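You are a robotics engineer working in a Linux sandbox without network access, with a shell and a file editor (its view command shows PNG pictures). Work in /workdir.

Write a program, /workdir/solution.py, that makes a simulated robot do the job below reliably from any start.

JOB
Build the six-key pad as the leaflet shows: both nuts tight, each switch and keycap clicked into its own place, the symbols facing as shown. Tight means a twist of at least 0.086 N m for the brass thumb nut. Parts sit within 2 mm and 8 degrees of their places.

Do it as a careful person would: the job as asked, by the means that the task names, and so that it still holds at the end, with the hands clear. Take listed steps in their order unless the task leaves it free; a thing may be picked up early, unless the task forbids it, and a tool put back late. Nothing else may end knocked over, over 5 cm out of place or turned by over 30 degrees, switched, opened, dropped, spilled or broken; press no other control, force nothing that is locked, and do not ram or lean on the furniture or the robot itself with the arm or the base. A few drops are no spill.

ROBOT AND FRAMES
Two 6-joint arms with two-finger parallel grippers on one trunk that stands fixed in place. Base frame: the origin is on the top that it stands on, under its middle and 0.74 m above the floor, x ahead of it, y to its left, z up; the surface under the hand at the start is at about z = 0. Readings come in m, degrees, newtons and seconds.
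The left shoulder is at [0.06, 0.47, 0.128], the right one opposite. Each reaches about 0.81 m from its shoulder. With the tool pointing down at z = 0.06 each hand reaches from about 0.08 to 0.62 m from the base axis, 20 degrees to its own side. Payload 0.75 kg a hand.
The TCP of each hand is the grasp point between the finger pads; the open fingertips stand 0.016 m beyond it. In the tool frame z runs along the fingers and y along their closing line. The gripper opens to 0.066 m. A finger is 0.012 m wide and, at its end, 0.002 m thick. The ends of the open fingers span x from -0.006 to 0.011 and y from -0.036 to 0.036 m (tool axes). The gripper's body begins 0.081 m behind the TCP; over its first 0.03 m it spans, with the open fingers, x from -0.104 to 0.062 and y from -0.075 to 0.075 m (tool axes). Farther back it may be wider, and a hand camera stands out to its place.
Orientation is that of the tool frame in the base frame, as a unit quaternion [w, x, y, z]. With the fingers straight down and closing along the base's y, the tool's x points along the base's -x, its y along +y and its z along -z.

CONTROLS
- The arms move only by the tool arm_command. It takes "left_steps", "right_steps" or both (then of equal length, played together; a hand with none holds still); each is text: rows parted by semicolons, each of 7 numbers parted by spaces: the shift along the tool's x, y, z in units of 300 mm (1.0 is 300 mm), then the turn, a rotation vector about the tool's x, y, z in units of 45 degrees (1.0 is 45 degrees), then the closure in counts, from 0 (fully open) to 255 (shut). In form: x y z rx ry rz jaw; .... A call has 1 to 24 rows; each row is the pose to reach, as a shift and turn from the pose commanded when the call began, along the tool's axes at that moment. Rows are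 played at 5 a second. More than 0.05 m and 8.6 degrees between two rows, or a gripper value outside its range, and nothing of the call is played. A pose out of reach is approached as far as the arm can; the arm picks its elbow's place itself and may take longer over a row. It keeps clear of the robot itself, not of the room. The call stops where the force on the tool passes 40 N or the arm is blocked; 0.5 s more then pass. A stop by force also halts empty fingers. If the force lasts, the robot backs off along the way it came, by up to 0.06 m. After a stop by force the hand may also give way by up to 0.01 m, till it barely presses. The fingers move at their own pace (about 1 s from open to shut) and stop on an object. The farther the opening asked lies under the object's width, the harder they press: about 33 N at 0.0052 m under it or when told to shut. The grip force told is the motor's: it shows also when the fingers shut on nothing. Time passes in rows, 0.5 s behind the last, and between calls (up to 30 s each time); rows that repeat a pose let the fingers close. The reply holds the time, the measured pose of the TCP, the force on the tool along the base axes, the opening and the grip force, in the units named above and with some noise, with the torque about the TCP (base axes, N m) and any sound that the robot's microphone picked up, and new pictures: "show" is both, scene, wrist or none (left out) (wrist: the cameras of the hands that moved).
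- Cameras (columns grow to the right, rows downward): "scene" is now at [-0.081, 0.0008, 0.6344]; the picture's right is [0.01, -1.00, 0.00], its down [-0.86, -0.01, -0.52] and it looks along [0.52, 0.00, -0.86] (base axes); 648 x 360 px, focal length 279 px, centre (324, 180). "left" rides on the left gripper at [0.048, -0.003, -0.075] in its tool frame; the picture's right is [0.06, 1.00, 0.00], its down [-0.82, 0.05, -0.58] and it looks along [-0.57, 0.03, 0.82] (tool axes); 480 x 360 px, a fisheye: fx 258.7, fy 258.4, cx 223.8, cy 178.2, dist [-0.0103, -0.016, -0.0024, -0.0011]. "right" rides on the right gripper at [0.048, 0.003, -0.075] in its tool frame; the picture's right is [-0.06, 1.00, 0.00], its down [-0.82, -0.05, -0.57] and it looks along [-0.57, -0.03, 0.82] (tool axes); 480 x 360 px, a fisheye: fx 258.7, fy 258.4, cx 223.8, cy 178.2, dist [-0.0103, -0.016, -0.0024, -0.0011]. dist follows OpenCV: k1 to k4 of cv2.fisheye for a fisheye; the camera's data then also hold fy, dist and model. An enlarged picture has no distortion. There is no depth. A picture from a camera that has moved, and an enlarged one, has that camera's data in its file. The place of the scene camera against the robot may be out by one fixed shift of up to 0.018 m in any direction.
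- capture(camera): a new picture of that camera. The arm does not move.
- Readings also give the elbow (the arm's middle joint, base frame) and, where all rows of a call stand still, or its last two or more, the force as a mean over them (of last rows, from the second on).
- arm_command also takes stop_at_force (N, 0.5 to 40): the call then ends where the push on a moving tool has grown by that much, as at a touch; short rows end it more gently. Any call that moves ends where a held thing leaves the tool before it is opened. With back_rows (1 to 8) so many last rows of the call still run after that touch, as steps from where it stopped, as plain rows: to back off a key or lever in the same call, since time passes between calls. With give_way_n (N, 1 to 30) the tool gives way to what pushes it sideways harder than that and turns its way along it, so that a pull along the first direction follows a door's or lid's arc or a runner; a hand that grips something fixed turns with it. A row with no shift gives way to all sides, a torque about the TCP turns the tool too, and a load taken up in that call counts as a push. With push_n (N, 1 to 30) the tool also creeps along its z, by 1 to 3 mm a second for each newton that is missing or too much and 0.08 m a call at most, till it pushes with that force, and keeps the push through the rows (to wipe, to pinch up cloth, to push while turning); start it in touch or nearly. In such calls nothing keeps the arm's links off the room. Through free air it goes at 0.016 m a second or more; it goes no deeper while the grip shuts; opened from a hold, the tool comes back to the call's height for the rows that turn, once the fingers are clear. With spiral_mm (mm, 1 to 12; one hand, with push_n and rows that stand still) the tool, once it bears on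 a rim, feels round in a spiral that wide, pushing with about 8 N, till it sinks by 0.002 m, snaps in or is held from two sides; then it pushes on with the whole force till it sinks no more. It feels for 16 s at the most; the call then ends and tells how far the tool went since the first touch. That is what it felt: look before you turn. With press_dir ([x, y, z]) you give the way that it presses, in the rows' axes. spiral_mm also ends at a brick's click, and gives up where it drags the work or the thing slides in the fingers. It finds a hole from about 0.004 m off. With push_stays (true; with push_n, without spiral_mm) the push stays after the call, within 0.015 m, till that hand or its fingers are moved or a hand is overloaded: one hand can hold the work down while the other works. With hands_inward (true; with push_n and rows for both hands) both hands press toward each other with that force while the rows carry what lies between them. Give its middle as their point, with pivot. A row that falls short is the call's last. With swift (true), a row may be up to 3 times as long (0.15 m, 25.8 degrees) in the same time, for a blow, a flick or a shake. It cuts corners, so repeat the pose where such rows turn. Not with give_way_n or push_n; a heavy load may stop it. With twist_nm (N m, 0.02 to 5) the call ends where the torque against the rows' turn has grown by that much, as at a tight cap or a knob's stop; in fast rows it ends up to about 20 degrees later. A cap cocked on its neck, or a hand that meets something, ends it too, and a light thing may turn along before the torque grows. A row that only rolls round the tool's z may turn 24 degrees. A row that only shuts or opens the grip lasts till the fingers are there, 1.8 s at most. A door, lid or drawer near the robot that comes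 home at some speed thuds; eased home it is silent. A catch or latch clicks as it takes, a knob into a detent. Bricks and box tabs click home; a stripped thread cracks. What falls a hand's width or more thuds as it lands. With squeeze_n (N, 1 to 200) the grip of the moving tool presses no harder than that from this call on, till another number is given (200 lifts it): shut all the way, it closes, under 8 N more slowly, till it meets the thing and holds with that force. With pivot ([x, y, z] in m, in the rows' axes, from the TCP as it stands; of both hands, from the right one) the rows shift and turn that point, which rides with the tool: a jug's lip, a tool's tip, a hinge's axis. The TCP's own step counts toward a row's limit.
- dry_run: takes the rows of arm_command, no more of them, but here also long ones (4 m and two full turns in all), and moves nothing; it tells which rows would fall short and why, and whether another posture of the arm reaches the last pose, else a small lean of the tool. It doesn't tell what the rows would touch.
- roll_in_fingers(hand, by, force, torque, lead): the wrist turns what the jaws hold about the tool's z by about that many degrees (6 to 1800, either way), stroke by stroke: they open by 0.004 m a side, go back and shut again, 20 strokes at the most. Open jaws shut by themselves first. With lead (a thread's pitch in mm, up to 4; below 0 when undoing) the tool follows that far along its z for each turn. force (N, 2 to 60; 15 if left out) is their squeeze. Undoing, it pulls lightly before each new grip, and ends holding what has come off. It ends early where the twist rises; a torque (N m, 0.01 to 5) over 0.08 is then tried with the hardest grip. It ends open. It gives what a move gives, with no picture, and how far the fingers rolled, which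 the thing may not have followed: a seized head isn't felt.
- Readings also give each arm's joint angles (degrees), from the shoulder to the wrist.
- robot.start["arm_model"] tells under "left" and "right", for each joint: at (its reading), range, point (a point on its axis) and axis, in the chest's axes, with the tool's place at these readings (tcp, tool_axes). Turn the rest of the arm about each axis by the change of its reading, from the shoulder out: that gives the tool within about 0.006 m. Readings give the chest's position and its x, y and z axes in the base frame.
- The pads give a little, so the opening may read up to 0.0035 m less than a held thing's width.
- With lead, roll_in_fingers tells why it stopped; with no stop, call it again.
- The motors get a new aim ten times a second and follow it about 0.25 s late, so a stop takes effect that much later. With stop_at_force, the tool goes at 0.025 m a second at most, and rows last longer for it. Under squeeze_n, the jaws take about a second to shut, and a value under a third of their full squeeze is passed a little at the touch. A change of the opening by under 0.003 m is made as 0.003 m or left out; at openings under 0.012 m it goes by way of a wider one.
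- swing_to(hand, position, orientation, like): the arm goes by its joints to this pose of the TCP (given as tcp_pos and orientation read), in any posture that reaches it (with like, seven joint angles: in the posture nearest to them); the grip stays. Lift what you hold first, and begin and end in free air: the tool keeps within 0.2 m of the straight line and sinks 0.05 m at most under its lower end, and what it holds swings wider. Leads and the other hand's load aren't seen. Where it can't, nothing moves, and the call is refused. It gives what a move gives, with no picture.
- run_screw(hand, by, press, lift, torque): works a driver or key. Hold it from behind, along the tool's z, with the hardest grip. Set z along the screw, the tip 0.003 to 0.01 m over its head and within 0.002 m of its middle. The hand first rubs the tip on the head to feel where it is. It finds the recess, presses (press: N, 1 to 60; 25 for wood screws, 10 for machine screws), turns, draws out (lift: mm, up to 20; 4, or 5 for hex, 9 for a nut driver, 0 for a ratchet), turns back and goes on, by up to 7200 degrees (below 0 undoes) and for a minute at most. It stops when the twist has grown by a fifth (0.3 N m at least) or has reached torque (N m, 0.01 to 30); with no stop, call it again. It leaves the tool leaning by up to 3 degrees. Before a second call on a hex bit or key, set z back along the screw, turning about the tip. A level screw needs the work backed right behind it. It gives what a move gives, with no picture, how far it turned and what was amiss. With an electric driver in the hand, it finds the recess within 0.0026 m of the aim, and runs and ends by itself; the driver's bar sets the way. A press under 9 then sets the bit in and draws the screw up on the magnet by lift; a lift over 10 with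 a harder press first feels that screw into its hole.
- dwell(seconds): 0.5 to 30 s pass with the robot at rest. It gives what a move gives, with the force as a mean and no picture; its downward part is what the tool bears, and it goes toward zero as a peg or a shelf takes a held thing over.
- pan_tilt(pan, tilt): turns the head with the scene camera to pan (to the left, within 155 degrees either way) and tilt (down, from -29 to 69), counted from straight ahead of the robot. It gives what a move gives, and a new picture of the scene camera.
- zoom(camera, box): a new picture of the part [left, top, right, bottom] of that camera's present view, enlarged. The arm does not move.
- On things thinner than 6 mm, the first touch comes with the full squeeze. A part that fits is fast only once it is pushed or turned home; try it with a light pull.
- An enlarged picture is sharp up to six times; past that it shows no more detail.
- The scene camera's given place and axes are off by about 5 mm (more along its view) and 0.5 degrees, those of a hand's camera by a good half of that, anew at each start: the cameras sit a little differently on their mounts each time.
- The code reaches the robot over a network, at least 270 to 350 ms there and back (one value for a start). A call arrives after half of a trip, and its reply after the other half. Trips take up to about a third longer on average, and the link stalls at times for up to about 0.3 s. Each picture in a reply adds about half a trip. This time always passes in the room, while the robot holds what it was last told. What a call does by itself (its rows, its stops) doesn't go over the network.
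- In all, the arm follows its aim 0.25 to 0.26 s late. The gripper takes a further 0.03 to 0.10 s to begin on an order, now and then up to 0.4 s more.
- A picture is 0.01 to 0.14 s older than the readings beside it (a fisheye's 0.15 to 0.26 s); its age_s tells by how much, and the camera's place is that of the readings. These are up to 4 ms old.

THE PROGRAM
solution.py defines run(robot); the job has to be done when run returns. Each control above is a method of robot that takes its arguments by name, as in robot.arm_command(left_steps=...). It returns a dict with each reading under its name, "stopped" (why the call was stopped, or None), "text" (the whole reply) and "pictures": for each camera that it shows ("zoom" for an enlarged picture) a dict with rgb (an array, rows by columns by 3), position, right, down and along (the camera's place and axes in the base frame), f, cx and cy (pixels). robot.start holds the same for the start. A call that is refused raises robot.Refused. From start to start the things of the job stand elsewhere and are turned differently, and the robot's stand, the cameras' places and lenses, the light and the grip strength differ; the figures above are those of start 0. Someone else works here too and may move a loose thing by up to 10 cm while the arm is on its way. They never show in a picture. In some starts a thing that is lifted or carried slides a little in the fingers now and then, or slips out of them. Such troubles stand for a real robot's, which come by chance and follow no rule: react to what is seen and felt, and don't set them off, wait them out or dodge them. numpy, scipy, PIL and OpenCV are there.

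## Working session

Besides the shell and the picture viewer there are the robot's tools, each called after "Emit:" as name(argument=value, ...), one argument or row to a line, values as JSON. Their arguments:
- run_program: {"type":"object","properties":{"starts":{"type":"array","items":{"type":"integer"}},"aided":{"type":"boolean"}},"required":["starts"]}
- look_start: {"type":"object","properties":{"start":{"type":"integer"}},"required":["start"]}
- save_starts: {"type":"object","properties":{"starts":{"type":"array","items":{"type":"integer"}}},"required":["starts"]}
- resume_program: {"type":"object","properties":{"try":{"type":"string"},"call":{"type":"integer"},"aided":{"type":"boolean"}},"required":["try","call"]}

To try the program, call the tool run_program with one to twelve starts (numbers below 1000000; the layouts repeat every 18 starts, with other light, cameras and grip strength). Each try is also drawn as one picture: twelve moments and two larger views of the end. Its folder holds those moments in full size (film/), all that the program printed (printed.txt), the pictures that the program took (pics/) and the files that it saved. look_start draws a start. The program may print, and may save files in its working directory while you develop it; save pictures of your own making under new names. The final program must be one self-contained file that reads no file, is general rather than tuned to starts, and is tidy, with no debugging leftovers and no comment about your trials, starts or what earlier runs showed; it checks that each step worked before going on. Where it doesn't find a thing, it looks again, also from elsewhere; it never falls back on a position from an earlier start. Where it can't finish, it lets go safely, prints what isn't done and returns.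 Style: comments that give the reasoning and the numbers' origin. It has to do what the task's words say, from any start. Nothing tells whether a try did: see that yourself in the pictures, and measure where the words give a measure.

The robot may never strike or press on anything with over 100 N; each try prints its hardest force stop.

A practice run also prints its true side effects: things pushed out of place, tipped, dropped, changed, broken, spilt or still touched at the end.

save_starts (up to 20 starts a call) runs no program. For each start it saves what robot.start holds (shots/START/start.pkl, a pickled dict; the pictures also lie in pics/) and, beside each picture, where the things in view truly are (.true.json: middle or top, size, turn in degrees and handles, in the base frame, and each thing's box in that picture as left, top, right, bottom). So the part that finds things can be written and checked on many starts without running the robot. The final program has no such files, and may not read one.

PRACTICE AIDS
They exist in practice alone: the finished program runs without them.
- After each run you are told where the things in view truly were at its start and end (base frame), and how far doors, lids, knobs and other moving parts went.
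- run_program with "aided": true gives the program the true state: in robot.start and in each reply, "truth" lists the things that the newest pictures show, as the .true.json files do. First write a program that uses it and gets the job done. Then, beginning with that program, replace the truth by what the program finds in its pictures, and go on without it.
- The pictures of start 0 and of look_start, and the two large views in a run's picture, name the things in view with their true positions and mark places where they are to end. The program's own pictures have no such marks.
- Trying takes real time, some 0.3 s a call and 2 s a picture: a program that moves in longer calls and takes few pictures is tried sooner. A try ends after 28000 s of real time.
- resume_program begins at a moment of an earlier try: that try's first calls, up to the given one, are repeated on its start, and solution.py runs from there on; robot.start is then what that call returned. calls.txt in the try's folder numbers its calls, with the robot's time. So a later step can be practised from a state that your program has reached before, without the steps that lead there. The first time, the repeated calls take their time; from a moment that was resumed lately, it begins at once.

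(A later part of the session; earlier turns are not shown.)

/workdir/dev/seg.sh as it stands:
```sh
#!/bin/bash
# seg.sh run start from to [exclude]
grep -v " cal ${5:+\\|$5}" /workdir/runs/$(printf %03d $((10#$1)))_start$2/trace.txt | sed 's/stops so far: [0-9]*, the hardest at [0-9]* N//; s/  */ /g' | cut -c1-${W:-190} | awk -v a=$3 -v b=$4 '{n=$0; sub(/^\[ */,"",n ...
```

View /workdir/runs/058_start262/film.png

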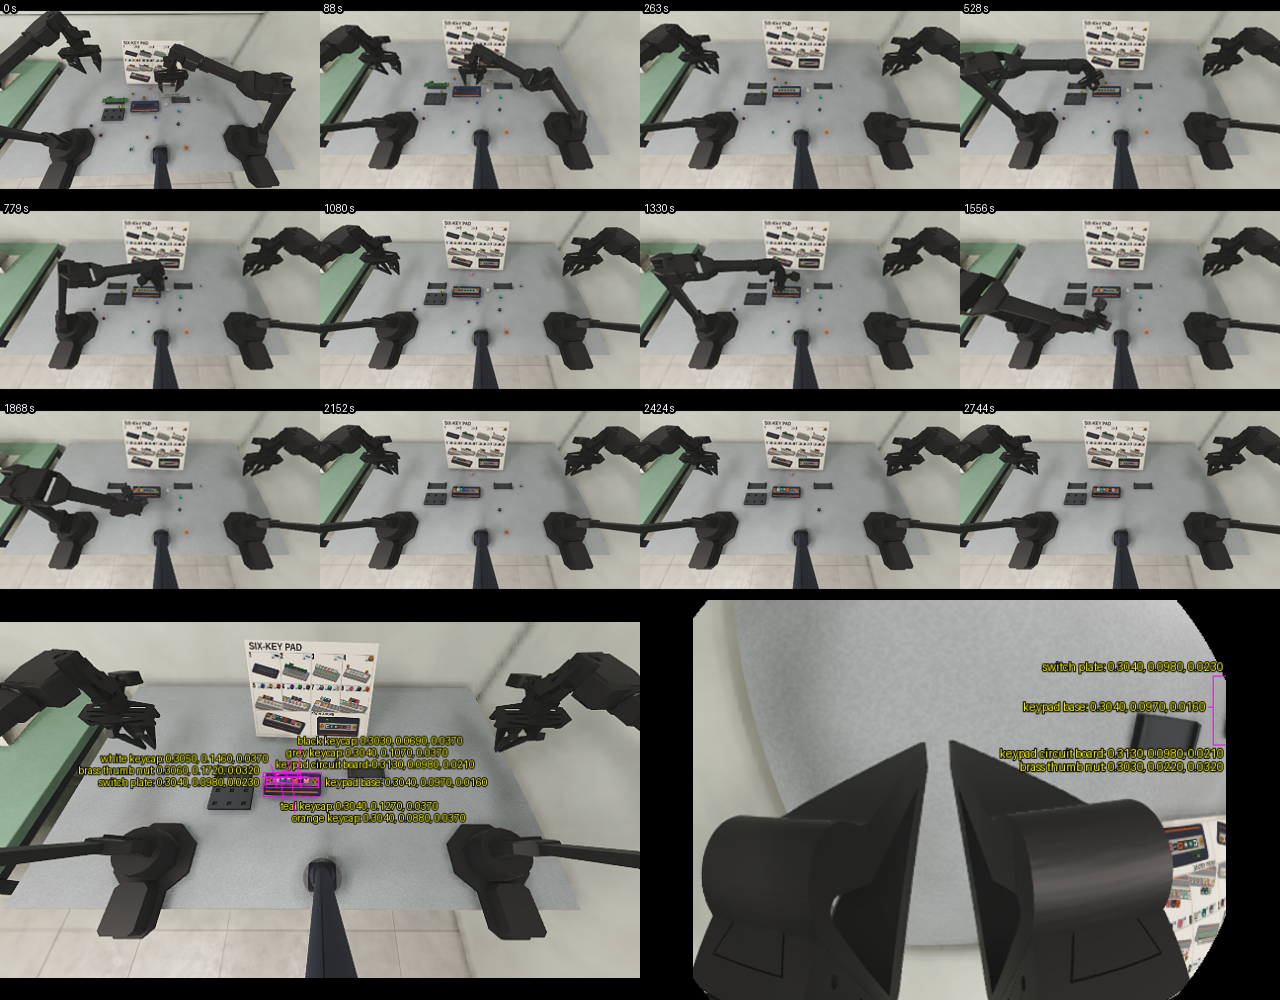

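```bash
cd /workdir && ls runs/058_start262 | head -30; W=220 dev/seg.sh 58 262 1660 1722 "dwell" | grep -v "arm_command \[''\]"; cat dev/mont.py 2>/dev/null || cat mont.py
```

```text
calls.txt
curve_l.pkl
curve_r.pkl
film
film.png
ov
pics
printed.txt
solution.py
trace.txt
truth_built.pkl
truth_end.pkl
[1661 2354.8] held ov237 0.96/362 [-0.01 -0.03 -0.1 0. -0.04 0.02] gap 16.1 
[1662 2354.8] pad ov238 0.80/763 [ 0.09 0.07 0.4 0.12 -0.12 0.03]
[1662 2354.8] both [-0.35 0.57 9.07 0.1 0.02 0.02] aside 0.67 h 9.08 F[-0.3, 0.0, 1.5] Tz0.00 gap16.1
[1670 2367.7] settle [ 0.03 0.46 -0.38 -0.08 0.03 0.01]
[1672 2370.8] press (3, 6, 6) F[2.3, -5.6, 8.3] Tz-0.02 gap16.1 [-0.13 0.29 -0.62]
[1674 2372.1] held ov239 0.85/305 [-0.02 -0.17 -0.26 -0.19 0.02 -0.01] gap 16.1 
[1675 2372.1] pad ov240 0.82/733 [ 0.37 -0.03 0.04 0.08 -0.09 0.09]
[1675 2372.1] both [-0.55 -0.28 0.97 0.01 -0.23 -0.08] aside 0.63 h 0.99 F[2.6, -5.0, 7.7] Tz0.02 gap16.1
[1676 2375.7] press (8, 10, 10) F[-0.3, -0.9, 8.9] Tz-0.03 gap16.1 [ 0.01 -0.01 -0.03]
[1677 2377.1] press (12, 14, 14) F[2.3, -3.8, 14.8] Tz-0.03 gap16.1 [-0.01 0.02 -0.02]
[1678 2378.5] press (16, 18, 18) F[1.6, -2.4, 16.5] Tz0.02 gap16.1 [-0.01 0.02 0. ]
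[1679 2379.9] press (20, 22, 22) F[0.2, 0.6, 16.2] Tz0.05 gap16.1 [-0.09 0.02 -0.13]
[1680 2381.3] * arm_command ['heard: snap']
[1680 2381.3] press (24, 26, 26) F[2.2, -4.1, 19.8] Tz0.03 gap16.1 [ 0.25 -0.03 -1.01]
[1680 2381.3] click True F[2.2, -4.1, 19.8] Tz0.03 gap16.1
[1684 2389.4] travel left [300. 451.2 190. ] [ 7. -22. 116. -3. 87. 2.]
[1691 2389.4] again tray [0. 0. 0. 0. 0. 0.]
[1691 2389.4] again stand [-0. 0. 0. 0. 0. 0.]
[1691 2389.4] again stand [ 0. -0. 0. 0. 0. 0.]
[1691 2389.4] survey missing [] base [309.41 98.7 0. -0. -0. -90.84]
[1691 2389.4] ===== black keycap cpu 231
[1691 2389.4] grasp right seat 4.0 open 30 [0. 0. 3.87] 
[1693 2399.8] travel right [ 181.38 -120.02 33.45] [ 73. 7. 118. -6. 46. 14.]
[1695 2401.1] loose ov241 0.95/312 [-1.4 0.94 1.19 0. 0.04 0.09] at [ 182.05 -116.16 1.23] tilt 0 colour [34. 35. 35.] med [114. 121. 123.] misfit 1.1 [0.95, 0.15]
[1695 2401.1] grasp right seat 4.0 open 30 [0. 0. 3.87] 
[1698 2404.8] loose ov242 0.88/363 [-0.21 -0.02 -0.02 0.1 0.07 0.07] at [ 181.98 -116.36 1.21] tilt 0 colour [38. 38. 39.] med [109. 116. 117.] misfit 1.5 [0.94, 0.16]
[1704 2412.6] settle [ 0.42 0.38 -0.66 0.03 -0.02 -0.07]
[1705 2414.0] closed F[0.4, -1.4, 1.7] Tz-0.04 gap16.3
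[1706 2415.2] * arm_command ['', 'stopped in row 3 (right hand): the force on the tool passed its limit at 51 N (the readings are from after the stop)']
[1706 2415.2] PRINT The black keycap: stopped in row 3 (right hand): the force on the tool passed its limit at 51 N (the readings are from after the stop); the commanded pose is now the measured one.
[1706 2415.2] free hands
[1709 2419.0] * swing_to ['']
[1710 2423.2] travel right [ 300. -451.2 190. ] [ 6. -22. 116. -4. 87. 11.]
[1717 2423.2] again tray [-0. 0. 0. 0. 0. -0.]
[1717 2423.2] again stand [ 0. -0. 0. 0. 0. -0.]
[1717 2423.2] again stand [-0. -0. 0. 0. 0. -0.]
[1717 2423.2] again black keycap [ 3. 3. -1. -0. 0. 0.]
[1717 2423.2] survey missing [] base [309.41 98.71 0. -0. -0. -90.86]
[1717 2423.2] ===== black keycap cpu 235
[1717 2423.2] grasp left seat 3.8 open 30 [0. 0. 3.87] 
[1718 2429.6] * swing_to ['']
[1720 2436.4] travel left [ 182.05 -105.38 41.59] [ 78. 48. 47. 3. 78. -42.]
[1722 2437.7] loose ov243 0.91/258 [-0.11 -5.47 -7.11 -0.04 -0.2 -0.16] at [ 185.05 -112.37 1.06] tilt 0 colour [30. 30. 30.] med [131. 135. 135.] misfit 0.5 [0.95, 0.16]
[1722 2437.7] grasp left seat 4.0 open 30 [0. 0. 3.87] 
import sys
from PIL import Image, ImageDraw
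def mont(files,out,cols=2,scale=1.0,label=True):
    ims=[Image.open(f).convert('RGB') if isinstance(f,str) else Image.fromarray(f) for f in files]
    w=max(i.width for i in ims);h=max(i.height for i in ims)
    w=int(w*scale);h=int(h*scale)
    rows=(len(ims)+cols-1)//cols
    M=Image.new('RGB',(w*cols,h*rows))
    for k,i in enumerate(ims):
        if scale!=1: i=i.resize((int(i.width*scale),int(i.height*scale)),Image.LANCZOS)
        if label and isinstance(files[k],str): ImageDraw.Draw(i).text((2,2),files[k].split('/')[-1][:-4],fill=(255,255,0))
        M.paste(i,((k%cols)*w,(k//cols)*h))
    M.save(out)
if __name__=='__main__':
    mont(sys.argv[4:],sys.argv[1],int(sys.argv[2]),float(sys.argv[3]))
```

```bash
cd /workdir && cat src/i_sight.py; sed -n 1,113p src/j_skills.py; sed -n 230,244p src/j_skills.py
```

```text
from h_plan import *


# ---------------------------------------------------------------- looking closely with a hand's camera

# Shares of a model's edges that a picture confirms: right fits have 0.7 to 1, wrong ones up to 0.5.
GOOD, FAIR = 0.68, 0.52


def vantages(hand, point, turns, aims, margin):
    """For each turn of the hand (yaw, pitch, roll), a free pose from which its camera sees a point.

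    Each aim is a distance, and how far ahead of the fingers' direction the point lies (as a sine).
    """
    for yaw, pitch, roll in turns:
        R = turn("z", bearing(point - hand.shoulder) + yaw) @ DOWN @ turn("y", pitch) @ turn("x", roll)
        for span, ahead in aims:
            goal = shift(*point - apply(R, hand.camera[:3, 3] + span * unit(np.array([-ahead, 0, 0.9])))) @ R
            if hand.joints(goal) is not None and min(hand.clearance([goal], FULL_GAP)) > margin:
                yield goal
                break


def sight_landmark(hand, sightings):
    """Looks at the bare base from all round, and calibrates the arm by what it sees."""
    base, own = hand.room.base, 0
    turns = ((0, 0, 0), (-45, 10, -15), (-100, -10, 15), (-150, 0, 0), (0, -15, 0), (45, -15, 15), (100, 10, -15),
             (150, 0, 10), (20, 20, 0), (-20, 20, 20))
    aims = ((0.18, 0.42), (0.22, 0.42), (0.26, 0.3), (0.26, 0.6), (0.3, 0.8))
    for goal in vantages(hand, apply(base.pose, (0, 0, DECK_Z * MM)), turns, aims, 0.025):
        hand.travel(goal, 0.025)
        picture = hand.look(apply(base.pose, base.shape.corners), 0.03 if own < 3 else 0.015)
        # At first the hand may be off by 12 degrees and some centimetres.
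        yaws, heights, reach = (range(-12, 13, 3), (-0.015, 0, 0.015), 0.04) if own < 3 else ((-3, 0, 3), (0,), 0.015)
        guesses = [shift(z=z) @ swivel(base.pose, yaw) for yaw in yaws for z in heights]
        fit = search_closely(picture, base.shape, guesses, reach, 2.5 * MM, near(0.03, 10),
                             hand.screen(base.pose[:3, 3], 0.1, base), 5)
        if fit.share > FAIR:
            own += 1
            sightings.append(Sighting(hand, hand.q, base, picture, fit))
            calibrate(sightings)
        if own == 8:
            break
    if own < 2:
        raise Trouble(f"the {hand.side} camera does not find the base")


def fair(fit):
    return fit.share > FAIR


def best_fit(picture, shape, stages, screen, passes=fair, good=GOOD):
    """Searches in stages, each of guesses, reach and prior, till a fit is good. None if none `passes`."""
    best = None
    for guesses, reach, prior in stages:
        fit = search_closely(picture, shape, guesses, reach, max(0.45 * MM, shape.radius / 80), prior, screen,
                             min(3 + len(guesses) // 8, 16))
        if (best is None or fit.share > min(best.share + 0.08, good)) and fit.count > 25 and passes(fit):
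            best = fit
            if fit.share > good:
                break
    return best


def symbol_match(picture, cap, T, screen):
    """How well the shades on a cap's top follow its symbol: over 0.9 for the right facing, else under 0.65.

    A top that does not show scores between those.
    """
    points, eye = apply(T, cap.face), picture.pose[:3, 3]
    seen = picture.inside(picture.project(points)) & ~screen.hides(points, eye)
    if seen.mean() < 0.6 or unit(eye - points[0]) @ T[:3, 2] < 0.2:
        return 0.75
    shade, ink = picture.smooth[pixels_of(picture, points[seen])].mean(1), cap.ink[seen]
    return abs(unit(shade - shade.mean()) @ unit(ink - ink.mean()))


def find_part(picture, part, known, stages, screen, passes=fair):
    """A part's pose, or None. Where no symbol tells how it is turned, it is taken to be about as `known`."""
    fit = best_fit(picture, part.shape, [([facing for T in guesses for facing in part.facings(T)], reach, prior)
                                         for guesses, reach, prior in stages], screen, passes)
    if fit is None:
        return None
    facings = sorted((part.like(T, known) for T in part.facings(fit.pose)), key=partial(angle, known))
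    return max(facings, key=lambda T: max(0.75, symbol_match(picture, part, T, screen))) if facings[1:] else facings[0]


def believable(hand, picture, part, screen, fit):
    """Edges can also catch on other things. So a fit has to stand free of those, and show the right hue and symbol."""
    T = fit.pose
    if not fair(fit) or apply(T, part.shape.corners)[:, 2].min() < -4 * MM:
        return False
    if isinstance(part, Board):
        return True
    if isinstance(part, Cap) and max(symbol_match(picture, part, facing, screen) for facing in part.facings(T)) < 0.45:
        return False
    # The camera's first picture is mostly of the grey table; the exposure differs from picture to picture.
    colour = colour_seen(picture, np.broadcast_to(np.median(hand.lens.smooth, (0, 1)), picture.rgb.shape), part, T) + 1
    return (colour_misfit(colour * part.colour.mean() / colour.mean(), part.colour) < 3
            and hand.room.clearance(apply(T, [part.middle]), part)[0] > -2.5 * MM)


def seat_guesses(part, pad):
    return [shift(z=z) @ pad @ part.seat for z in np.linspace(0, part.entry, 3)]


def loose_stages(part, pad, reach):
    """Where to search for a part: as it was last seen, then on each of its sides, then at any tilt."""
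    T = part.pose
    if isinstance(part, Board):
        turns = product((-2, 0, 2), (0,)), product(range(-8, 9, 2), (-12, 0, 12))
        return [([shift(z=z * MM) @ swivel(T, yaw) @ turn("x", roll) for z, (yaw, roll) in product((-4, 0, 4), stage)],
                 reach, near(5 * MM, 5)) for stage in turns]
    middle, level = apply(T, part.middle), max(0.0, apply(T, part.shape.corners)[:, 2].min())
    # The scene camera cannot tell how high up on the pad a piece has landed; often it is at its seat.
    levels = level + np.array([0] if level < 4 * MM else [0, 7, -7]) * MM
    on_sides = [guess for z in levels for guess in part.guesses(middle, z, part.rests)]
    stages = [([swivel(T, yaw) for yaw in (-7, 0, 7)], reach, resting(1.5 * MM, 2)),
              (on_sides, reach + 4 * MM, resting(2 * MM, 3)),
              (part.guesses(middle, level, range(0, 180, 15)), reach + 4 * MM, near(6 * MM, 15))]
    if pad is not None and distance(T, pad @ part.seat) < 0.025:
        stages.insert(1, (seat_guesses(part, pad), 5 * MM, near(4 * MM, 8)))
    return stages


def sight_loose(hand, part, reach):
    """Finds a part that lies within `reach` of where it was, though maybe on another side."""
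    T = part.pose
    picture = hand.look(apply(T, part.shape.corners), reach + 2 * MM)
    screen = hand.screen(T[:3, 3], part.shape.radius, part)
    found = find_part(picture, part, T, loose_stages(part, hand.room.base.pose, reach), screen,
                      partial(believable, hand, picture, part, screen))
    if found is None:
        if isinstance(part, Piece):
            part.pose = None
            part.bad_leads.append(T)
        raise Trouble("it is not where it was last seen")
    part.pose = found


def sight_held(hand):
    """Finds how the held part sits in the fingers: it can slide, tip about the closing line, or square up."""
    part, T = hand.held, hand.pose @ hand.grasp
    picture = hand.look(apply(T, part.shape.corners), 6 * MM)
    step = 3 if isinstance(part, Board) else 6

    def tipped(axis, steps):
        return [hand.pose @ shift(z=-2 * MM) @ turn(axis, step * i) @ shift(z=2 * MM) @ hand.grasp
                for i in range(-steps, steps + 1)]

    stages = [(tipped("y", 1), 3 * MM, near(3 * MM, 8)), ([T], 0.3 * MM, near(3 * MM, 8)),
              (tipped("y", 12) + tipped("x", 7) + tipped("z", 7), 8 * MM, near(5 * MM, 12))]
    # In the gripper's shade a dark part's edges are faint; but the jaws tell that it is there.
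    found = find_part(picture, part, T, stages, hand.screen(T[:3, 3], part.shape.radius, part),
                      lambda fit: fit.share > 0.42)
    if found is None:
        raise Trouble("it does not show between the fingers")
    part.pose, hand.grasp = found, inverse(hand.pose) @ found


def pad_screen(hand):
    room = hand.room
    return hand.screen(room.base.pose[:3, 3], 0.12, room.base, *(part for part in room.parts if part.mounted))


def sight_pad(hand, part):
    """The pad's pose as it shows around a part's seat; the base slides at a touch."""
    room, plated = hand.room, hand.room.parts[1].mounted
    seat = room.base.pose @ part.seat
    picture = hand.look(apply(seat, part.shape.corners), 35 * MM)
    # All keys look alike from close by, so the search stops short of half their pitch.
    stages = [([swivel(seat, yaw) @ inverse(part.seat) for yaw in yaws], reach * MM, resting(MM, 0.3))
              for yaws, reach in (((0,), 3), (range(-12, 13, 3), 7))]
    fit = best_fit(picture, room.pad(base=not plated), stages, pad_screen(hand), good=0.8 if plated else GOOD)
    if fit is None:
        raise Trouble("the pad does not show around its seat")
    if plated and isinstance(part, Nut):        # its stud belongs to the base
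        play = near(np.array([0.6, 0.6, 0.05]) * MM, (0.03, 0.03, 0.4))
        fit = refine(picture, room.pad(keys=False), fit.pose, partial(play, fit.pose), (6, 4, 3, 2), pad_screen(hand))
    room.base.pose = flat(fit.pose)
    return fit.pose


def sight_layers(hand):
    """The move that would bring the plate's holes over those of the circuit board under it."""
    (board, plate), rings = hand.room.parts[:2], rings_shape(KEY_X)
    under = sight_pad(hand, plate) @ board.seat
    picture = hand.look(apply(under, rings.edges[:, :3]), 6 * MM)
    play = near(np.array([3, 3, 0.02]) * MM, (0.02, 0.02, 1))
    fit = best_fit(picture, rings, [([swivel(under, yaw) for yaw in (-0.6, 0, 0.6)], 3.5 * MM, play)],
                   hand.screen(under[:3, 3], 0.06, hand.room.base, board))
    if fit is None:
        raise Trouble("the circuit board does not show through the plate")
    return fit.pose @ inverse(under)


def sight_both(hand):
    """Finds the held part and the pad from one place, so that the camera's errors cancel."""
    sight_held(hand)
    return sight_pad(hand, hand.held)


def sight_seated(hand, part):
    """Finds a part on or just over its seat, and returns the pad's pose as seen from the same place."""
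    part.mounted, part.pose = False, hand.room.base.pose @ part.seat
    pad = sight_pad(hand, part)
    guesses = seat_guesses(part, pad)
    picture = hand.look(apply(guesses[1], part.shape.corners), 8 * MM)
    stages = [(guesses[:1], 2 * MM, near(2 * MM, 3)), (guesses, 5 * MM, near(4 * MM, 8))]
    found = find_part(picture, part, guesses[0], stages, hand.screen(part.pose[:3, 3], part.shape.radius, part))
    if found is None:
        raise Trouble("it does not show at its seat")
    part.pose = found
    return pad
from i_sight import *


# ---------------------------------------------------------------- taking, laying down and mounting parts

# Twists in N m. The job asks for 0.086, and friction in the wrist and the thread adds up to 0.06 to a reading.
TIGHT = 0.15            # so this much has to be read
FIRM = 0.2              # and this is aimed at; the pads slip round a nut from about 0.23 on
SNUG = 0.06             # a rise by this much ends a long stroke
NUT_GAP = 26.0          # mm: the open jaws pass round a nut with 4 mm to spare


def pinch(grasp, part):
    """From BACK over a part: looks once more from close by, goes round it and shuts the jaws."""
    hand = grasp.hand
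    hand.glide(part.pose @ grasp.tool @ shift(z=-0.014))
    sight_loose(hand, part, 4 * MM)
    goal = part.pose @ grasp.tool
    hand.glide(goal @ shift(z=-2 * MM), 5 * MM)
    hand.settle(goal, 0.7 * MM, 0.5 * MM)
    if distance(hand.pose, goal) > 2.5 * MM:
        raise Trouble("the fingers do not get round it")
    close_on(hand, part, inverse(grasp.tool), grasp.width)


def close_on(hand, part, grasp, width):
    hand.grip(part.squeeze)
    if not part.width - 4 < hand.gap < width + 2.5:      # the pads give by up to 3.5 mm
        raise Trouble(f"the jaws shut to {hand.gap:.1f} mm")
    hand.held, hand.grasp = part, grasp


def let_go(hand, gap):
    """Eases off any push, and opens."""
    hand.held.pose = hand.pose @ hand.grasp
    hand.glide(hand.pose)
    hand.open(gap)


def put_down(hand, T):
    """Lays the held part down at pose T, from 0.6 mm over the table."""
    part = hand.held
    hand.travel(shift(z=0.02) @ T @ inverse(hand.grasp))
    with suppress(Trouble):     # unseen, it is taken to sit as it did
        sight_held(hand)
    goal = shift(z=0.6 * MM) @ T @ inverse(hand.grasp)
    hand.glide(shift(z=2.5 * MM) @ goal, 5 * MM)
    hand.settle(goal, 3 * MM, 0.6 * MM, apply(hand.grasp, Piece.marks), tries=3)
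    part.pose = part.settled(hand.pose @ hand.grasp)
    hand.open(hand.gap + 10)
    hand.glide(hand.pose @ shift(z=-BACK))


def free_roll(hand, nut, goal):
    """The widest range of the hand's spin at a pose in which its bracket meets nothing."""
    q = hand.joints(goal)
    widest = stretch = []
    for spin in range(-165, 166, 10) if q is not None else ():
        free = hand.clearance([hand.chain.tool(np.r_[q[:5], spin * hand.sense])], NUT_GAP, nut)[0] > 1.5 * MM
        stretch = stretch + [spin] if free else []
        widest = max(widest, stretch, key=len)
    if len(widest) < 8:
        raise Trouble("there is no room to turn it")
    return widest[0], widest[-1], q[5] * hand.sense


def insert(hand, seat):
    """Brings the held part over a seat (in the pad's frame), and lowers it till it has gone in."""
    part, pad = hand.held, hand.room.base.pose

    def over(height):
        return shift(z=height) @ pad @ seat @ inverse(hand.grasp)

    if isinstance(part, Nut):       # the first stroke is to be a whole one
        first, _, spin = free_roll(hand, part, over(0))
        seat = seat @ turn("z", spin - first)
    hand.travel(over(part.entry + 0.012))
    pad = sight_both(hand)
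    for _ in range(5):
        if isinstance(part, Cap):       # it has 2 mm to spare beside its neighbour
            hand.settle(over((CAP_HEIGHT + 2.5) * MM), MM, 1.5 * MM, apply(hand.grasp, part.marks), tries=4)
        hand.anchor()
        hand.glide(over(part.entry + 4 * MM), 4 * MM)
        pad = sight_both(hand)
        hand.settle(over(part.entry + 1.2 * MM), 0.33 * MM, 0.6 * MM, apply(hand.grasp, part.marks), tries=10)
        hand.glide(over(part.landing), MM)
        if isinstance(part, Piece):
            hand.press(over(part.landing), 3, 6, 6)
        pad = sight_both(hand)
        if isinstance(part, Switch) and not is_in(part, pad) and part.standing(pad)[1] < part.landing:
            # Its hole leaves 0.15 mm a side, which is finer than the arm: it feels its way in.
            hand.hold(2, may_stop=True, push_n=18, spiral_mm=2)
            pad = sight_both(hand)
        if is_in(part, pad):
            return pad
    raise Trouble("it does not go in")


def is_in(part, pad):
    return part.fast or part.sits(pad, part.caught)


def lower_board(hand, pad):
    """Lowers the held board along the studs, to where it can be let go."""
    board = hand.held
    height = release_height(board, inverse(hand.grasp), hand.gap)
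    goal = shift(z=height + 0.6 * MM) @ pad @ board.seat @ inverse(hand.grasp)
    hand.glide(shift(z=MM) @ goal, 2 * MM)
    hand.settle(goal, 0.45 * MM, 0.5 * MM, apply(hand.grasp, board.marks), tries=5)
    if height < 0.5 * MM:       # a board can hang on a stud
        hand.press(shift(z=-height - 0.6 * MM) @ goal, 2, 5, 5)




def fasten(hand, pad, loosely):
    """Drives home the held part that has gone in, and lets it go. A nut may be left `loosely`, 2 mm up."""
    part = hand.held
    if isinstance(part, Board):
        lower_board(hand, pad)
    elif isinstance(part, Nut):
        part.fast = tighten(hand, pad, 2.6 * MM if loosely else -np.inf)
    else:
        click_home(hand)
    let_go(hand, hand.gap + 9)
    hand.lift(0.025)
    if isinstance(part, Cap) and not part.fast and part.sits(sight_seated(hand, part), part.caught):
        tamp(hand, part)
```

```bash
cd /workdir && awk '$1+0>=1696 && $1+0<=1710' runs/058_start262/calls.txt | cut -c1-420; grep -n "^170[3-8]" runs/058_start262/calls.txt | cut -c1-200 | head -3; ls runs/058_start262/pics | wc -l; ls runs/058_start262/pics | grep -E "^(169[3-9]|170[0-9])" ; ls runs/058_start262/ov | grep -E "24[0-3]"
```

```text
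1696 2403.6 s arm_command
1697 2404.8 s dwell
1698 2405.1 s zoom
1699 2406.8 s arm_command
1700 2408.1 s dwell
1701 2409.1 s arm_command
1702 2410.3 s dwell
1703 2411.3 s arm_command
1704 2412.6 s dwell
1705 2414.0 s arm_command
1706 2415.2 s arm_command
1707 2416.4 s arm_command
1708 2418.0 s arm_command
1709 2419.0 s swing_to
1710 2423.2 s arm_command
1703:1703 2411.3 s arm_command
1704:1704 2412.6 s dwell
1705:1705 2414.0 s arm_command
1052
1705_zoom.json
1705_zoom.png
1708_zoom.json
1708_zoom.png
240.jpg
240.pkl
241.jpg
241.pkl
242.jpg
242.pkl
243.jpg
243.pkl
```

```bash
cd /workdir && cat src/g_hand.py; cat src/d_arm.py
```

```text
from f_survey import *


# ---------------------------------------------------------------- one hand: moving, gripping, looking

FULL_GAP = 66.0                         # mm, at a closure of 0 counts
TIPS = shift(3.4 * MM, 0, 15.8 * MM)    # the fingers' ends, from the TCP
WRIST = 0.215                           # from the fingers' ends back to the wrist's middle
FINGER, GRIPPER = finger_body(), gripper_body()


class Hand:
    """An arm with its gripper and camera.

    The readings come from the motors and are off by millimetres and degrees, so two chains
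    are kept: `told` is what the robot believes, `chain` is calibrated with the camera. Poses
    outside this class are the calibrated ones.
    """

    # How large each error tends to be: joint zeros (degrees), the arm's stand, the fingers.
    ERRORS = np.r_[0.8, 0.7, 0.7, 2.3, 1.0, 3.0, [2.5 * MM] * 3, [0.5 * DEG] * 3,
                   0.5 * MM, 0.5 * MM, 1.2 * MM, [0.3 * DEG] * 3]

    def __init__(self, robot, side, room):
        self.robot, self.side, self.room = robot, side, room
        self.told, self.chain = Chain(robot.start, side), Chain(robot.start, side)
        self.shoulder = self.told.points[1]
        self.sense = np.sign(self.told.axes[5] @ self.told.home[:3, 2])     # of the last joint, to drive a nut down
        self.lens = Picture(robot.start["pictures"][side])
        self.camera = inverse(self.told.home @ TIPS) @ self.lens.pose
        self.chain.flange = TIPS
        self.opening = FULL_GAP
        self.held, self.grasp = None, None      # the part in the fingers, and its pose in the tool's frame
        self.note(robot.start)
        self.order, self.adrift = reading(robot.start, side), True

    def set_errors(self, x):
        self.chain.offsets = x[:6]
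        self.chain.mount = shift(*self.shoulder) @ from_vector(x[6:12]) @ shift(*-self.shoulder)
        self.chain.flange = TIPS @ from_vector(x[12:])

    def viewpoint(self, q):
        return self.chain.tool(q) @ self.camera

    @property
    def pose(self):
        return self.chain.tool(self.q)

    @property
    def spin(self):
        return self.q[5] * self.sense

    def note(self, reply):
        # The joints read to 0.04 degrees and the TCP to 0.1 mm, so the latter refines the former.
        angles = np.array(reply[self.side + "_joint angles"])[JOINTS]
        T, J = self.told.jacobian(angles)
        miss = reply[self.side + "_tcp_pos"] - T[:3, 3]
        self.q = angles + J[:3].T @ np.linalg.solve(J[:3] @ J[:3].T + (0.1 * MM / 0.04) ** 2 * np.eye(3), miss)
        self.gap, self.push = reply[self.side + "_finger_gap"] / MM, reply[self.side + "_wrist_force"][2]
        self.twist = reply[self.side + "_wrist_torque"][2]      # counts up against a nut that is driven down
        self.moved = True
        return self.listen(reply)

    def listen(self, reply):
        heard = "".join(line for line in reply["text"].splitlines() if line.startswith("heard"))
        if isinstance(self.held, (Switch, Cap)) and ("snap" in heard or "click" in heard):
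            self.held.fast = True
        return reply

    # ---- what is within reach, and what is in the way

    def stretch(self, goal):
        return float(np.linalg.norm(apply(goal, (0, 0, -WRIST)) - self.shoulder))

    def headroom(self, q):
        return float(np.minimum(q - self.told.limits[:, 0], self.told.limits[:, 1] - q).min())

    def joints(self, goal, spare=1.0):
        """Joint angles for a pose, with the elbow up and the wrist bent down, or None.

        A plan keeps the whole `spare` from the arm's limits, since the pose will yet be corrected.
        """
        if self.stretch(goal) > 0.606 - 3 * MM * spare:     # the length of upper arm and forearm
            return None
        toward = apply(goal, (0, 0, -WRIST)) - self.shoulder
        q = np.array([self.told.axes[0, 2] * bearing(toward), 20.0, 55, 0, 100, 0])
        home, _, axes = self.chain.frames(q)
        q[5] = to_vector(goal @ inverse(home))[3:] @ axes[5] / DEG
        q = self.chain.solve(goal, q)
        if q is None:
            return None
        q = wrap(q)
        return q if min(self.headroom(q) / 3, q[2] / 12, q[4] / 15) > spare else None

    def allows(self, goal, gap):
        """Whether the robot would go to a pose, with 3 mm to spare: it keeps well off its own foot and the mast."""
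        for foot, berth in ((self.shoulder, 0.22), (0, 0.11)):
            inward = (foot - goal[:3, 3]) * (1, 1, 0)
            if np.linalg.norm(inward) < berth:
                q = self.joints(shift(*unit(inward) * 3 * MM) @ goal)
                self.anchor()
                if q is None:
                    return False
                return "short" not in self.robot.dry_run(**self.rows([self.told.tool(q)], gap))["text"]
        return True

    def clearance(self, poses, gap, *but, load=None):
        """The least room that the gripper, and the points `load` in it, have at these poses.

        Places are less certain far from the fingertips, so the hull grows by 6 % of that distance.
        """
        finger = FINGER + (0, gap / 2 * MM, 0)
        points = np.r_[finger, finger * (1, -1, 1), GRIPPER, np.zeros((0, 3)) if load is None else load]
        radii = -0.06 * points[:, 2].clip(None, 0)
        points, radii = np.r_[points, [(0, 0, -z) for z in (0.15, 0.18, 0.21, 0.23)]], np.r_[radii, [0.05] * 4]
        placed = [apply(T, points) for T in poses]
        # The forearm runs from the wrist toward the elbow, roughly level.
        placed = [np.r_[p, p[-2] + np.outer((0.05, 0.1, 0.15, 0.2), unit((self.shoulder - p[-2]) * (1, 1, 0)))]
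                  for p in placed]
        placed, radii = np.concatenate(placed), np.tile(np.r_[radii, [0.045] * 4], len(poses))
        return float((self.room.clearance(placed, *but, limit=0.09) - radii).min()), float((placed[:, 2] - radii).min())

    # ---- moving

    def anchor(self):
        """Rows count from the last order, which a stop leaves unknown: gives a known one again."""
        if not self.adrift:
            return
        order = self.told.tool(self.q - self.told.slack(self.q)[0])
        x, y, z, w = Rotation.from_matrix(order[:3, :3]).as_quat()
        try:
            self.note(self.robot.swing_to(hand=self.side, position=order[:3, 3].tolist(), orientation=[w, x, y, z]))
        except self.robot.Refused:
            return
        self.order, self.adrift = order, False

    def rows(self, poses, gap):
        """The argument that orders these poses, as the robot counts them, at an opening of `gap` mm."""
        closure = round(255 * (1 - gap / FULL_GAP))
        steps = [to_vector(inverse(self.order) @ T) / ((0.3,) * 3 + (45 * DEG,) * 3) for T in poses]
        return {self.side + "_steps": ";".join(" ".join(f"{v:.6f}" for v in step) + f" {closure}" for step in steps)}

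    def play(self, poses, may_stop=False, **options):
        reply = self.note(self.robot.arm_command(**self.rows(poses, self.opening), **options))
        self.order = poses[-1]
        if reply["stopped"] or "push_n" in options or "out of reach" in reply["text"]:
            self.order, self.adrift = reading(reply, self.side), True
        if reply["stopped"] and not may_stop:
            raise Trouble(reply["stopped"])
        return reply["stopped"]

    def send(self, orders, **options):
        """Plays joint orders as rows, each within a row's limits of 0.05 m and 8.6 degrees."""
        goals, stopped = [self.told.tool(q) for q in orders], None
        while goals and not stopped:
            # A row's turn is told from the call's start, so a call keeps under half a turn.
            poses = [self.order]
            while goals and len(poses) <= 21:
                last = poses[-1]
                rows = int(max(distance(last, goals[0]) / 0.047, angle(last, goals[0]) / 8.3)) + 1
                step = from_vector(to_vector(inverse(last) @ goals[0]) / rows)
                poses.append(goals.pop(0) if rows == 1 else last @ step)
            stopped = self.play(poses[1:], **options)
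        return stopped

    def follow(self, path, **options):
        """Leads the joints along a path, ordering ahead of it by their sag and friction."""
        orders, last, way = [], self.q, 0
        for q in path:
            sag, friction = self.told.slack(q)
            way, last = np.clip(way + (q - last) / 0.1, -1, 1), q      # friction sets in within 0.1 degrees
            orders.append(q - sag + friction * way)
        return self.send(orders, **options)

    def line(self, goal, step):
        """The joint path of a straight move, `step` metres a row."""
        start = self.pose
        n = int(max(distance(start, goal) / step, angle(start, goal) / 6)) + 1
        twist, path = to_vector(inverse(start) @ goal), [self.q]
        for i in range(1, n + 1):
            q = self.chain.solve(start @ from_vector(twist * i / n), path[-1])
            if q is None or self.headroom(q) < 0:
                raise Trouble("a straight move leaves the arm's reach")
            path.append(q)
        return path[1:]

    def glide(self, goal, step=0.012, **options):
        return self.follow(self.line(goal, step), **options)

    def raised(self, q, height):
        """Joint angles with the fingertips lifted to a height, drawn inward where the reach asks for it."""
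        T = self.chain.tool(q)
        if T[2, 3] >= height:
            return q
        inward = unit((self.shoulder - T[:3, 3]) * (1, 1, 0))
        for back in (0, 0.015, 0.04, -0.03):
            goal = shift(*inward * back + (0, 0, height - T[2, 3])) @ T
            lifted = self.chain.solve(goal, q) if self.stretch(goal) < 0.6 else None
            if lifted is not None and self.headroom(lifted) > 1 and lifted[4] > 10:
                return lifted
        return q - (0, (height - T[2, 3]) / 0.4 / DEG, 0, 0, 0, 0)

    def routes(self, end):
        """Ways to the joint angles `end` as lists of corners, the shortest first."""
        if distance(self.pose, self.chain.tool(end)) < 0.05:
            yield [end]
        for height in (0.06, 0.085, 0.12):
            yield [self.raised(self.q, height), self.raised(end, height), end]
        # With the arm drawn in to 0.33 m, the gripper can turn clear of the mast and the leaflet.
        for height in (0.06, 0.1):
            start, stop = self.raised(self.q, height), self.raised(end, height)
            yield [start, *(np.array([q[0], -4, 92, 0, 92, q[5]]) for q in (start, stop)), stop, end]

    def travel(self, goal, margin=0.012):
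        """Goes to a pose by the first way that keeps `margin` from all things, or the roomiest."""
        end = self.joints(goal, spare=0.2)
        if end is None:
            raise Trouble("a pose is out of reach")
        load = None if self.held is None else apply(self.grasp, self.held.shape.samples(6 * MM))
        gap = max(self.gap, self.opening)

        def room(path):
            return min(self.clearance([self.chain.tool(q) for q in path], gap, self.held, load=load))

        enough, best = min(margin, room([self.q]), room([end])) - MM, (-1.0, None)
        for corners in self.routes(end):
            path, fine = [], []
            for a, b in zip([self.q] + corners, corners):
                span = distance(self.chain.tool(a), self.chain.tool(b)) / 0.035
                n = int(max(span, angle(self.chain.tool(a), self.chain.tool(b)) / 8, np.abs(b - a).max() / 7)) + 1
                # The arm is two rows late, so a corner is held that long.
                path += list(np.linspace(a, b, n + 1)[1:]) + [b] * 2 * bool(np.abs(b - a).max() > 0.5)
                fine += list(np.linspace(a, b, 2 * n + 1)[1:])
            best = max(best, (room(fine), path), key=lambda way: way[0])
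            if best[0] >= enough:
                break
        if best[0] < min(enough, 2 * MM) - MM:
            raise Trouble("there is no free way")
        self.anchor()
        self.follow(best[1])

    def lift(self, metres):
        self.follow(np.linspace(self.q, self.raised(self.q, self.pose[2, 3] + metres), 5)[1:])

    def park(self):
        """Beside the work, where the arm hides nothing from the scene camera."""
        goal = shift(0.3, 0.96 * self.shoulder[1], 0.19) @ DOWN
        if distance(self.pose, goal) > 0.03:
            self.travel(goal)
        self.adrift = True      # a stop of the other arm may change this one's order, too

    def settle(self, goal, across, upright, points=Piece.marks, tries=8):
        """Corrects the pose till the given points of the tool are within these distances of their places.

        The joints stick and slip by some 0.2 degrees, so each try lands anew, about 0.6 mm off.
        The fewer tries are left, the less choosy it pays to be.
        """
        for tried, ease in enumerate(np.linspace(1, 1.5, tries) ** 2):
            self.anchor()
            self.rest()
            miss = (apply(goal, points) - apply(self.pose, points)) / ease
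            if np.linalg.norm(miss[:, :2], axis=1).max() < across and abs(miss[:, 2].mean()) < upright:
                return
            self.glide(goal)
            # Friction does not account for a miss that stays this large.
            self.adrift |= tried == 2 and distance(self.pose, goal) > 2 * MM

    def press(self, goal, *newtons, **options):
        """Bears straight down at `goal` with each force for a row.

        The soft joints are springs: each is ordered ahead by what its share of the force bends it.
        An order that simply lies deeper would also shove sideways, by half as much.
        """
        q = self.chain.solve(goal, self.q)
        if q is None:
            raise Trouble("a pose is out of reach")
        sag, friction = self.told.slack(q)
        levers = -self.chain.jacobian(q)[1][2] / DEG * (0, 1, 1, 0, 0, 0)
        return self.send([q - sag + (friction * np.sign(levers) + GIVE * levers * force) * (force > 0)
                          for force in newtons], **options)

    def hold(self, rows=1, **options):
        """Repeats the last order, as while the fingers move."""
        return self.play([self.order] * rows, **options)

    def roll(self, degrees, step=23.0, **options):
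        """Turns the wrist's last joint alone, so that the rest of the arm stays put."""
        n = int(abs(degrees) / step) + 1
        for rows in np.array_split(np.arange(n), max((n - 1) // 24, abs(degrees) // 170) + 1):
            stopped = self.play([self.order @ turn("z", degrees / n * (i + 1)) for i in range(len(rows))], **options)
            if stopped:
                return stopped
        return None

    def open(self, gap):
        self.opening, self.held = min(gap, FULL_GAP), None
        self.hold(may_stop=True)

    def grip(self, newtons):
        self.opening = 0.0
        self.hold(squeeze_n=newtons)

    # ---- looking

    def rest(self):
        """Lets the arm come to a stand: it creeps on for a moment after a move."""
        if self.moved:
            self.note(self.robot.dwell(seconds=0.5))
        self.moved = False

    def look(self, points, margin):
        """An enlarged picture of the points and `margin` around them (sharp up to six times: 80 pixels)."""
        self.rest()
        viewpoint = self.viewpoint(self.q)
        seen = apply(inverse(viewpoint), points)
        pixels, size = self.lens.pixels(seen), np.array([self.lens.width, self.lens.height])
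        low, high = pixels.min(0).clip(0, size), pixels.max(0).clip(0, size)
        half = np.clip((high - low).max() / 2 + margin * self.lens.focal[0] / np.linalg.norm(seen.mean(0)), 40, 150)
        middle = np.clip((low + high) / 2, half + 1, size - half - 1)
        reply = self.listen(self.robot.zoom(camera=self.side, box=np.r_[middle - half, middle + half].tolist()))
        picture = Picture(reply["pictures"]["zoom"])
        picture.pose = viewpoint
        return picture

    def screen(self, point, radius, *but):
        """What may hide something within `radius` of a point: the fingers, their load and other things."""
        screen = self.room.screen(point, radius, self.held, *but).add(finger_screen(self.gap), self.pose, edges=False)
        if self.held is not None and self.held not in but:
            screen.add(self.held.shape, self.pose @ self.grasp, edges=False)
        return screen

    def find_fingers(self):
        """The camera sits about 3 mm off its given place; the fingers' outline shows where."""
        guesses = [shift(*self.camera[:3, 2] * depth * MM) for depth in range(-8, 9, 2)]
        for gap in (FULL_GAP, 45, 25):
            self.open(gap)
            fingers = finger_shape(self.gap)
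            picture = self.look(apply(self.pose, fingers.edges[:, :3]), 0.02)
            picture.pose = self.camera
            fit = search(picture, fingers, guesses, 10 * MM, 0.6 * MM, lambda _, T: near(3 * MM, 0.3)(np.eye(4), T))
            if fit.share > 0.75:
                self.camera = inverse(fit.pose) @ self.camera
                return
        raise Trouble(f"the {self.side} camera does not show the fingers")
from c_vision import *


# ---------------------------------------------------------------- the arm's geometry and its errors

JOINTS = [0, 1, 3, 4, 5, 6]             # the third of the seven readings is no joint
GIVE = np.array([0, 0.134, 0.118, 0, 0, 0])     # degrees that shoulder and elbow yield to 1 N m
DOWN = pose(np.diag([-1.0, 1.0, -1.0]))  # fingers down, camera looking along the base's x


def reading(reply, side):
    w, x, y, z = reply[side + "_orientation"]
    return pose(Rotation.from_quat([x, y, z, w]).as_matrix(), reply[side + "_tcp_pos"])


class Chain:
    """An arm's kinematics from robot.start["arm_model"]; joint angles are in degrees."""

    def __init__(self, start, side):
        model, chest = start["arm_model"][side], np.array(start["chest position"])
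        self.at = np.array(model["at"])[JOINTS]
        self.limits = np.array(model["range"])[JOINTS]
        self.points = np.array(model["point"])[JOINTS] + chest
        self.axes = unit(np.array(model["axis"])[JOINTS])
        self.home = pose(nearest_rotation(np.array(model["tool_axes"]).T), np.array(model["tcp"]) + chest)
        self.offsets, self.mount, self.flange = np.zeros(6), np.eye(4), np.eye(4)

    def frames(self, q):
        """The tool's pose, and a point on each joint's axis and that axis."""
        T, points, axes = self.mount, [], []
        for axis, point, a in zip(self.axes, self.points, (q + self.offsets - self.at) * DEG):
            points.append(T[:3, :3] @ point + T[:3, 3])
            axes.append(T[:3, :3] @ axis)
            R = rotation(axis * a)
            T = T @ pose(R, point - R @ point)
        return T @ self.home @ self.flange, np.array(points), np.array(axes)

    def tool(self, q):
        return self.frames(q)[0]

    def jacobian(self, q):
        T, points, axes = self.frames(q)
        return T, np.r_[np.cross(axes, T[:3, 3] - points).T, axes.T] * DEG

    def solve(self, goal, q):
        """The joint angles near q for a pose, or None."""
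        for _ in range(25):
            T, J = self.jacobian(q)
            miss = np.r_[goal[:3, 3] - T[:3, 3], to_vector(goal @ inverse(T))[3:]]
            if np.abs(miss).max() < 2e-6:
                return q
            step = np.linalg.solve(J.T @ J + 1e-10 * np.eye(6), J.T @ miss)
            q = q + step * min(1, 25 / np.abs(step).max())
        return None

    def loads(self, q):
        """Gravity's torque on each joint (N m), with guessed link masses."""
        T, points, axes = self.frames(q)
        middles = np.r_[(points[1:5] + points[2:6]) / 2, [apply(T, (0, 0, -0.09))]]
        weights = np.outer((0.8, 0.4, 0.35, 0.3, 0.6), (0, 0, -9.81))
        return np.array([np.cross(middles[max(j - 1, 0):] - points[j], weights[max(j - 1, 0):]).sum(0) @ axes[j]
                         for j in range(6)])

    def slack(self, q):
        """How far each joint sags under its order, and how far friction lets it trail (degrees).

        Both were fitted to the readings after some 250 free moves.
        """
        load = self.loads(q)
        return load * GIVE, (0.1, 0.1, 0.08, 0.18, 0.2, 0.18) + np.abs(load) * (0, 0.075, 0.075, 0, 0, 0)
```

```bash
cd /workdir && python mont.py /tmp/m.png 3 0.85 runs/058_start262/ov/241.jpg runs/058_start262/ov/242.jpg runs/058_start262/ov/243.jpg runs/058_start262/ov/100.jpg runs/058_start262/ov/103.jpg runs/058_start262/ov/107.jpg; grep -n "force on the tool passed" runs/0[345]*/trace.txt | grep PRINT | cut -c1-170 | tail -30; grep -h "side effects" -r runs/058_start262/printed.txt; sed -n 1,60p dev/trial.py
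```

```text
runs/042_start121/trace.txt:735:[1592 2565.8] PRINT The black keycap: stopped in row 7 (left hand): the force on the tool passed its limit at 48 N (the readings are from 
runs/058_start262/trace.txt:876:[1706 2415.2] PRINT The black keycap: stopped in row 3 (right hand): the force on the tool passed its limit at 51 N (the readings are from
"""dev wrapper: logs every step of src/k_job.py into trace.txt and saves overlays"""
import sys,time,traceback,os,pickle,builtins
sys.path.insert(0,'/workdir/dev')
SRC=os.environ.get('SRC','/workdir/src')
from dv import *
import k_job,j_skills,i_sight,h_plan,g_hand,f_survey
from k_job import *
MODS=[k_job,j_skills,i_sight,h_plan,g_hand,f_survey]
F=None; S={'n':0,'t':0,'pic':0,'depth':0,'truth':{}}
def L(*a):
    F.write('[%4d %6.1f] '%(S['n'],S['t'])+'  '*S['depth']+' '.join(str(x) for x in a)+'\n'); F.flush()
class Spy:
    def __init__(s,robot): s._r=robot; s.start=robot.start; s.Refused=robot.Refused
    def __getattr__(s,name):
        def f(**k):
            if S['t']>S.get('limit',1e9) or S.get('troubles',0)>S.get('most',99) or os.path.exists('/workdir/dev/STOP'): S['limit']=1e9; S['most']=99; raise Enough()
            try: r=getattr(s._r,name)(**k)
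            except s.Refused as e: L('REFUSED',name,e); raise
            S['n']+=1; S['t']=r.get('time',S['t'])
            if 'left_wrist_force' in r: S['last']=r
            t=r.get('truth')
            if t:
                S['now']=t if isinstance(t,list) else t['things']
                for x in S['now']: S['truth'][x['name']]=x
            extra=[l for l in r.get('text','').split('\n') if l and not l.startswith(('time','left_','right_','chest','head ','head_','left joints','right joints'))] if name not in('zoom','capture','pan_tilt') else [l for l in r.get('text','').split('\n') if l.startswith('heard')]
            if name=='dry_run': S['dry']=S.get('dry',0)+1; extra=[]
            if extra: L('*',name,[e.replace('; the commanded pose is now the measured one','') for e in extra])
            return r
        return f
def patch(name,after=None,before=None):
    orig=getattr(k_job,name)
    def f(*a,**k):
        if before: before(*a,**k)
        S['depth']+=1
        try: r=orig(*a,**k)
        finally: S['depth']-=1
        if after: after(r,*a,**k)
        return r
    for m in MODS:
        if hasattr(m,name): setattr(m,name,f)
def method(cls,name,after=None,before=None,indent=1):
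    orig=getattr(cls,name)
    def f(*a,**k):
        if before: before(*a,**k)
        S['depth']+=indent
        try: r=orig(*a,**k)
        finally: S['depth']-=indent
        if after: after(r,*a,**k)
        return r
    setattr(cls,name,f)
def overlay(pic,shape,T,screen):
    S['pic']+=1; os.makedirs('ov',exist_ok=True)
    im=pic.rgb if T is None else draw(pic,shape,T,screen=screen,step=6)
    cv2.imwrite('ov/%03d.jpg'%S['pic'],im[...,::-1],[cv2.IMWRITE_JPEG_QUALITY,85]); return S['pic']
def fit_done(r,pic,shape,stages,screen,passes=0,good=0):
    S['lastpic']=pic
    S['fit']='ov%d %s'%(overlay(pic,shape,r.pose if r else stages[0][0][0],screen),'%.2f/%d'%(r.share,r.count) if r else 'NONE')
    if r is None or r.share<.68: L('LOW',S['fit'])
    p=copy.copy(pic); p.rgb=p.smooth=None
    pickle.dump((S['n'],p,shape,[(g,re) for g,re,_ in stages[:2]],screen,r),open('ov/%03d.pkl'%S['pic'],'wb'))
```

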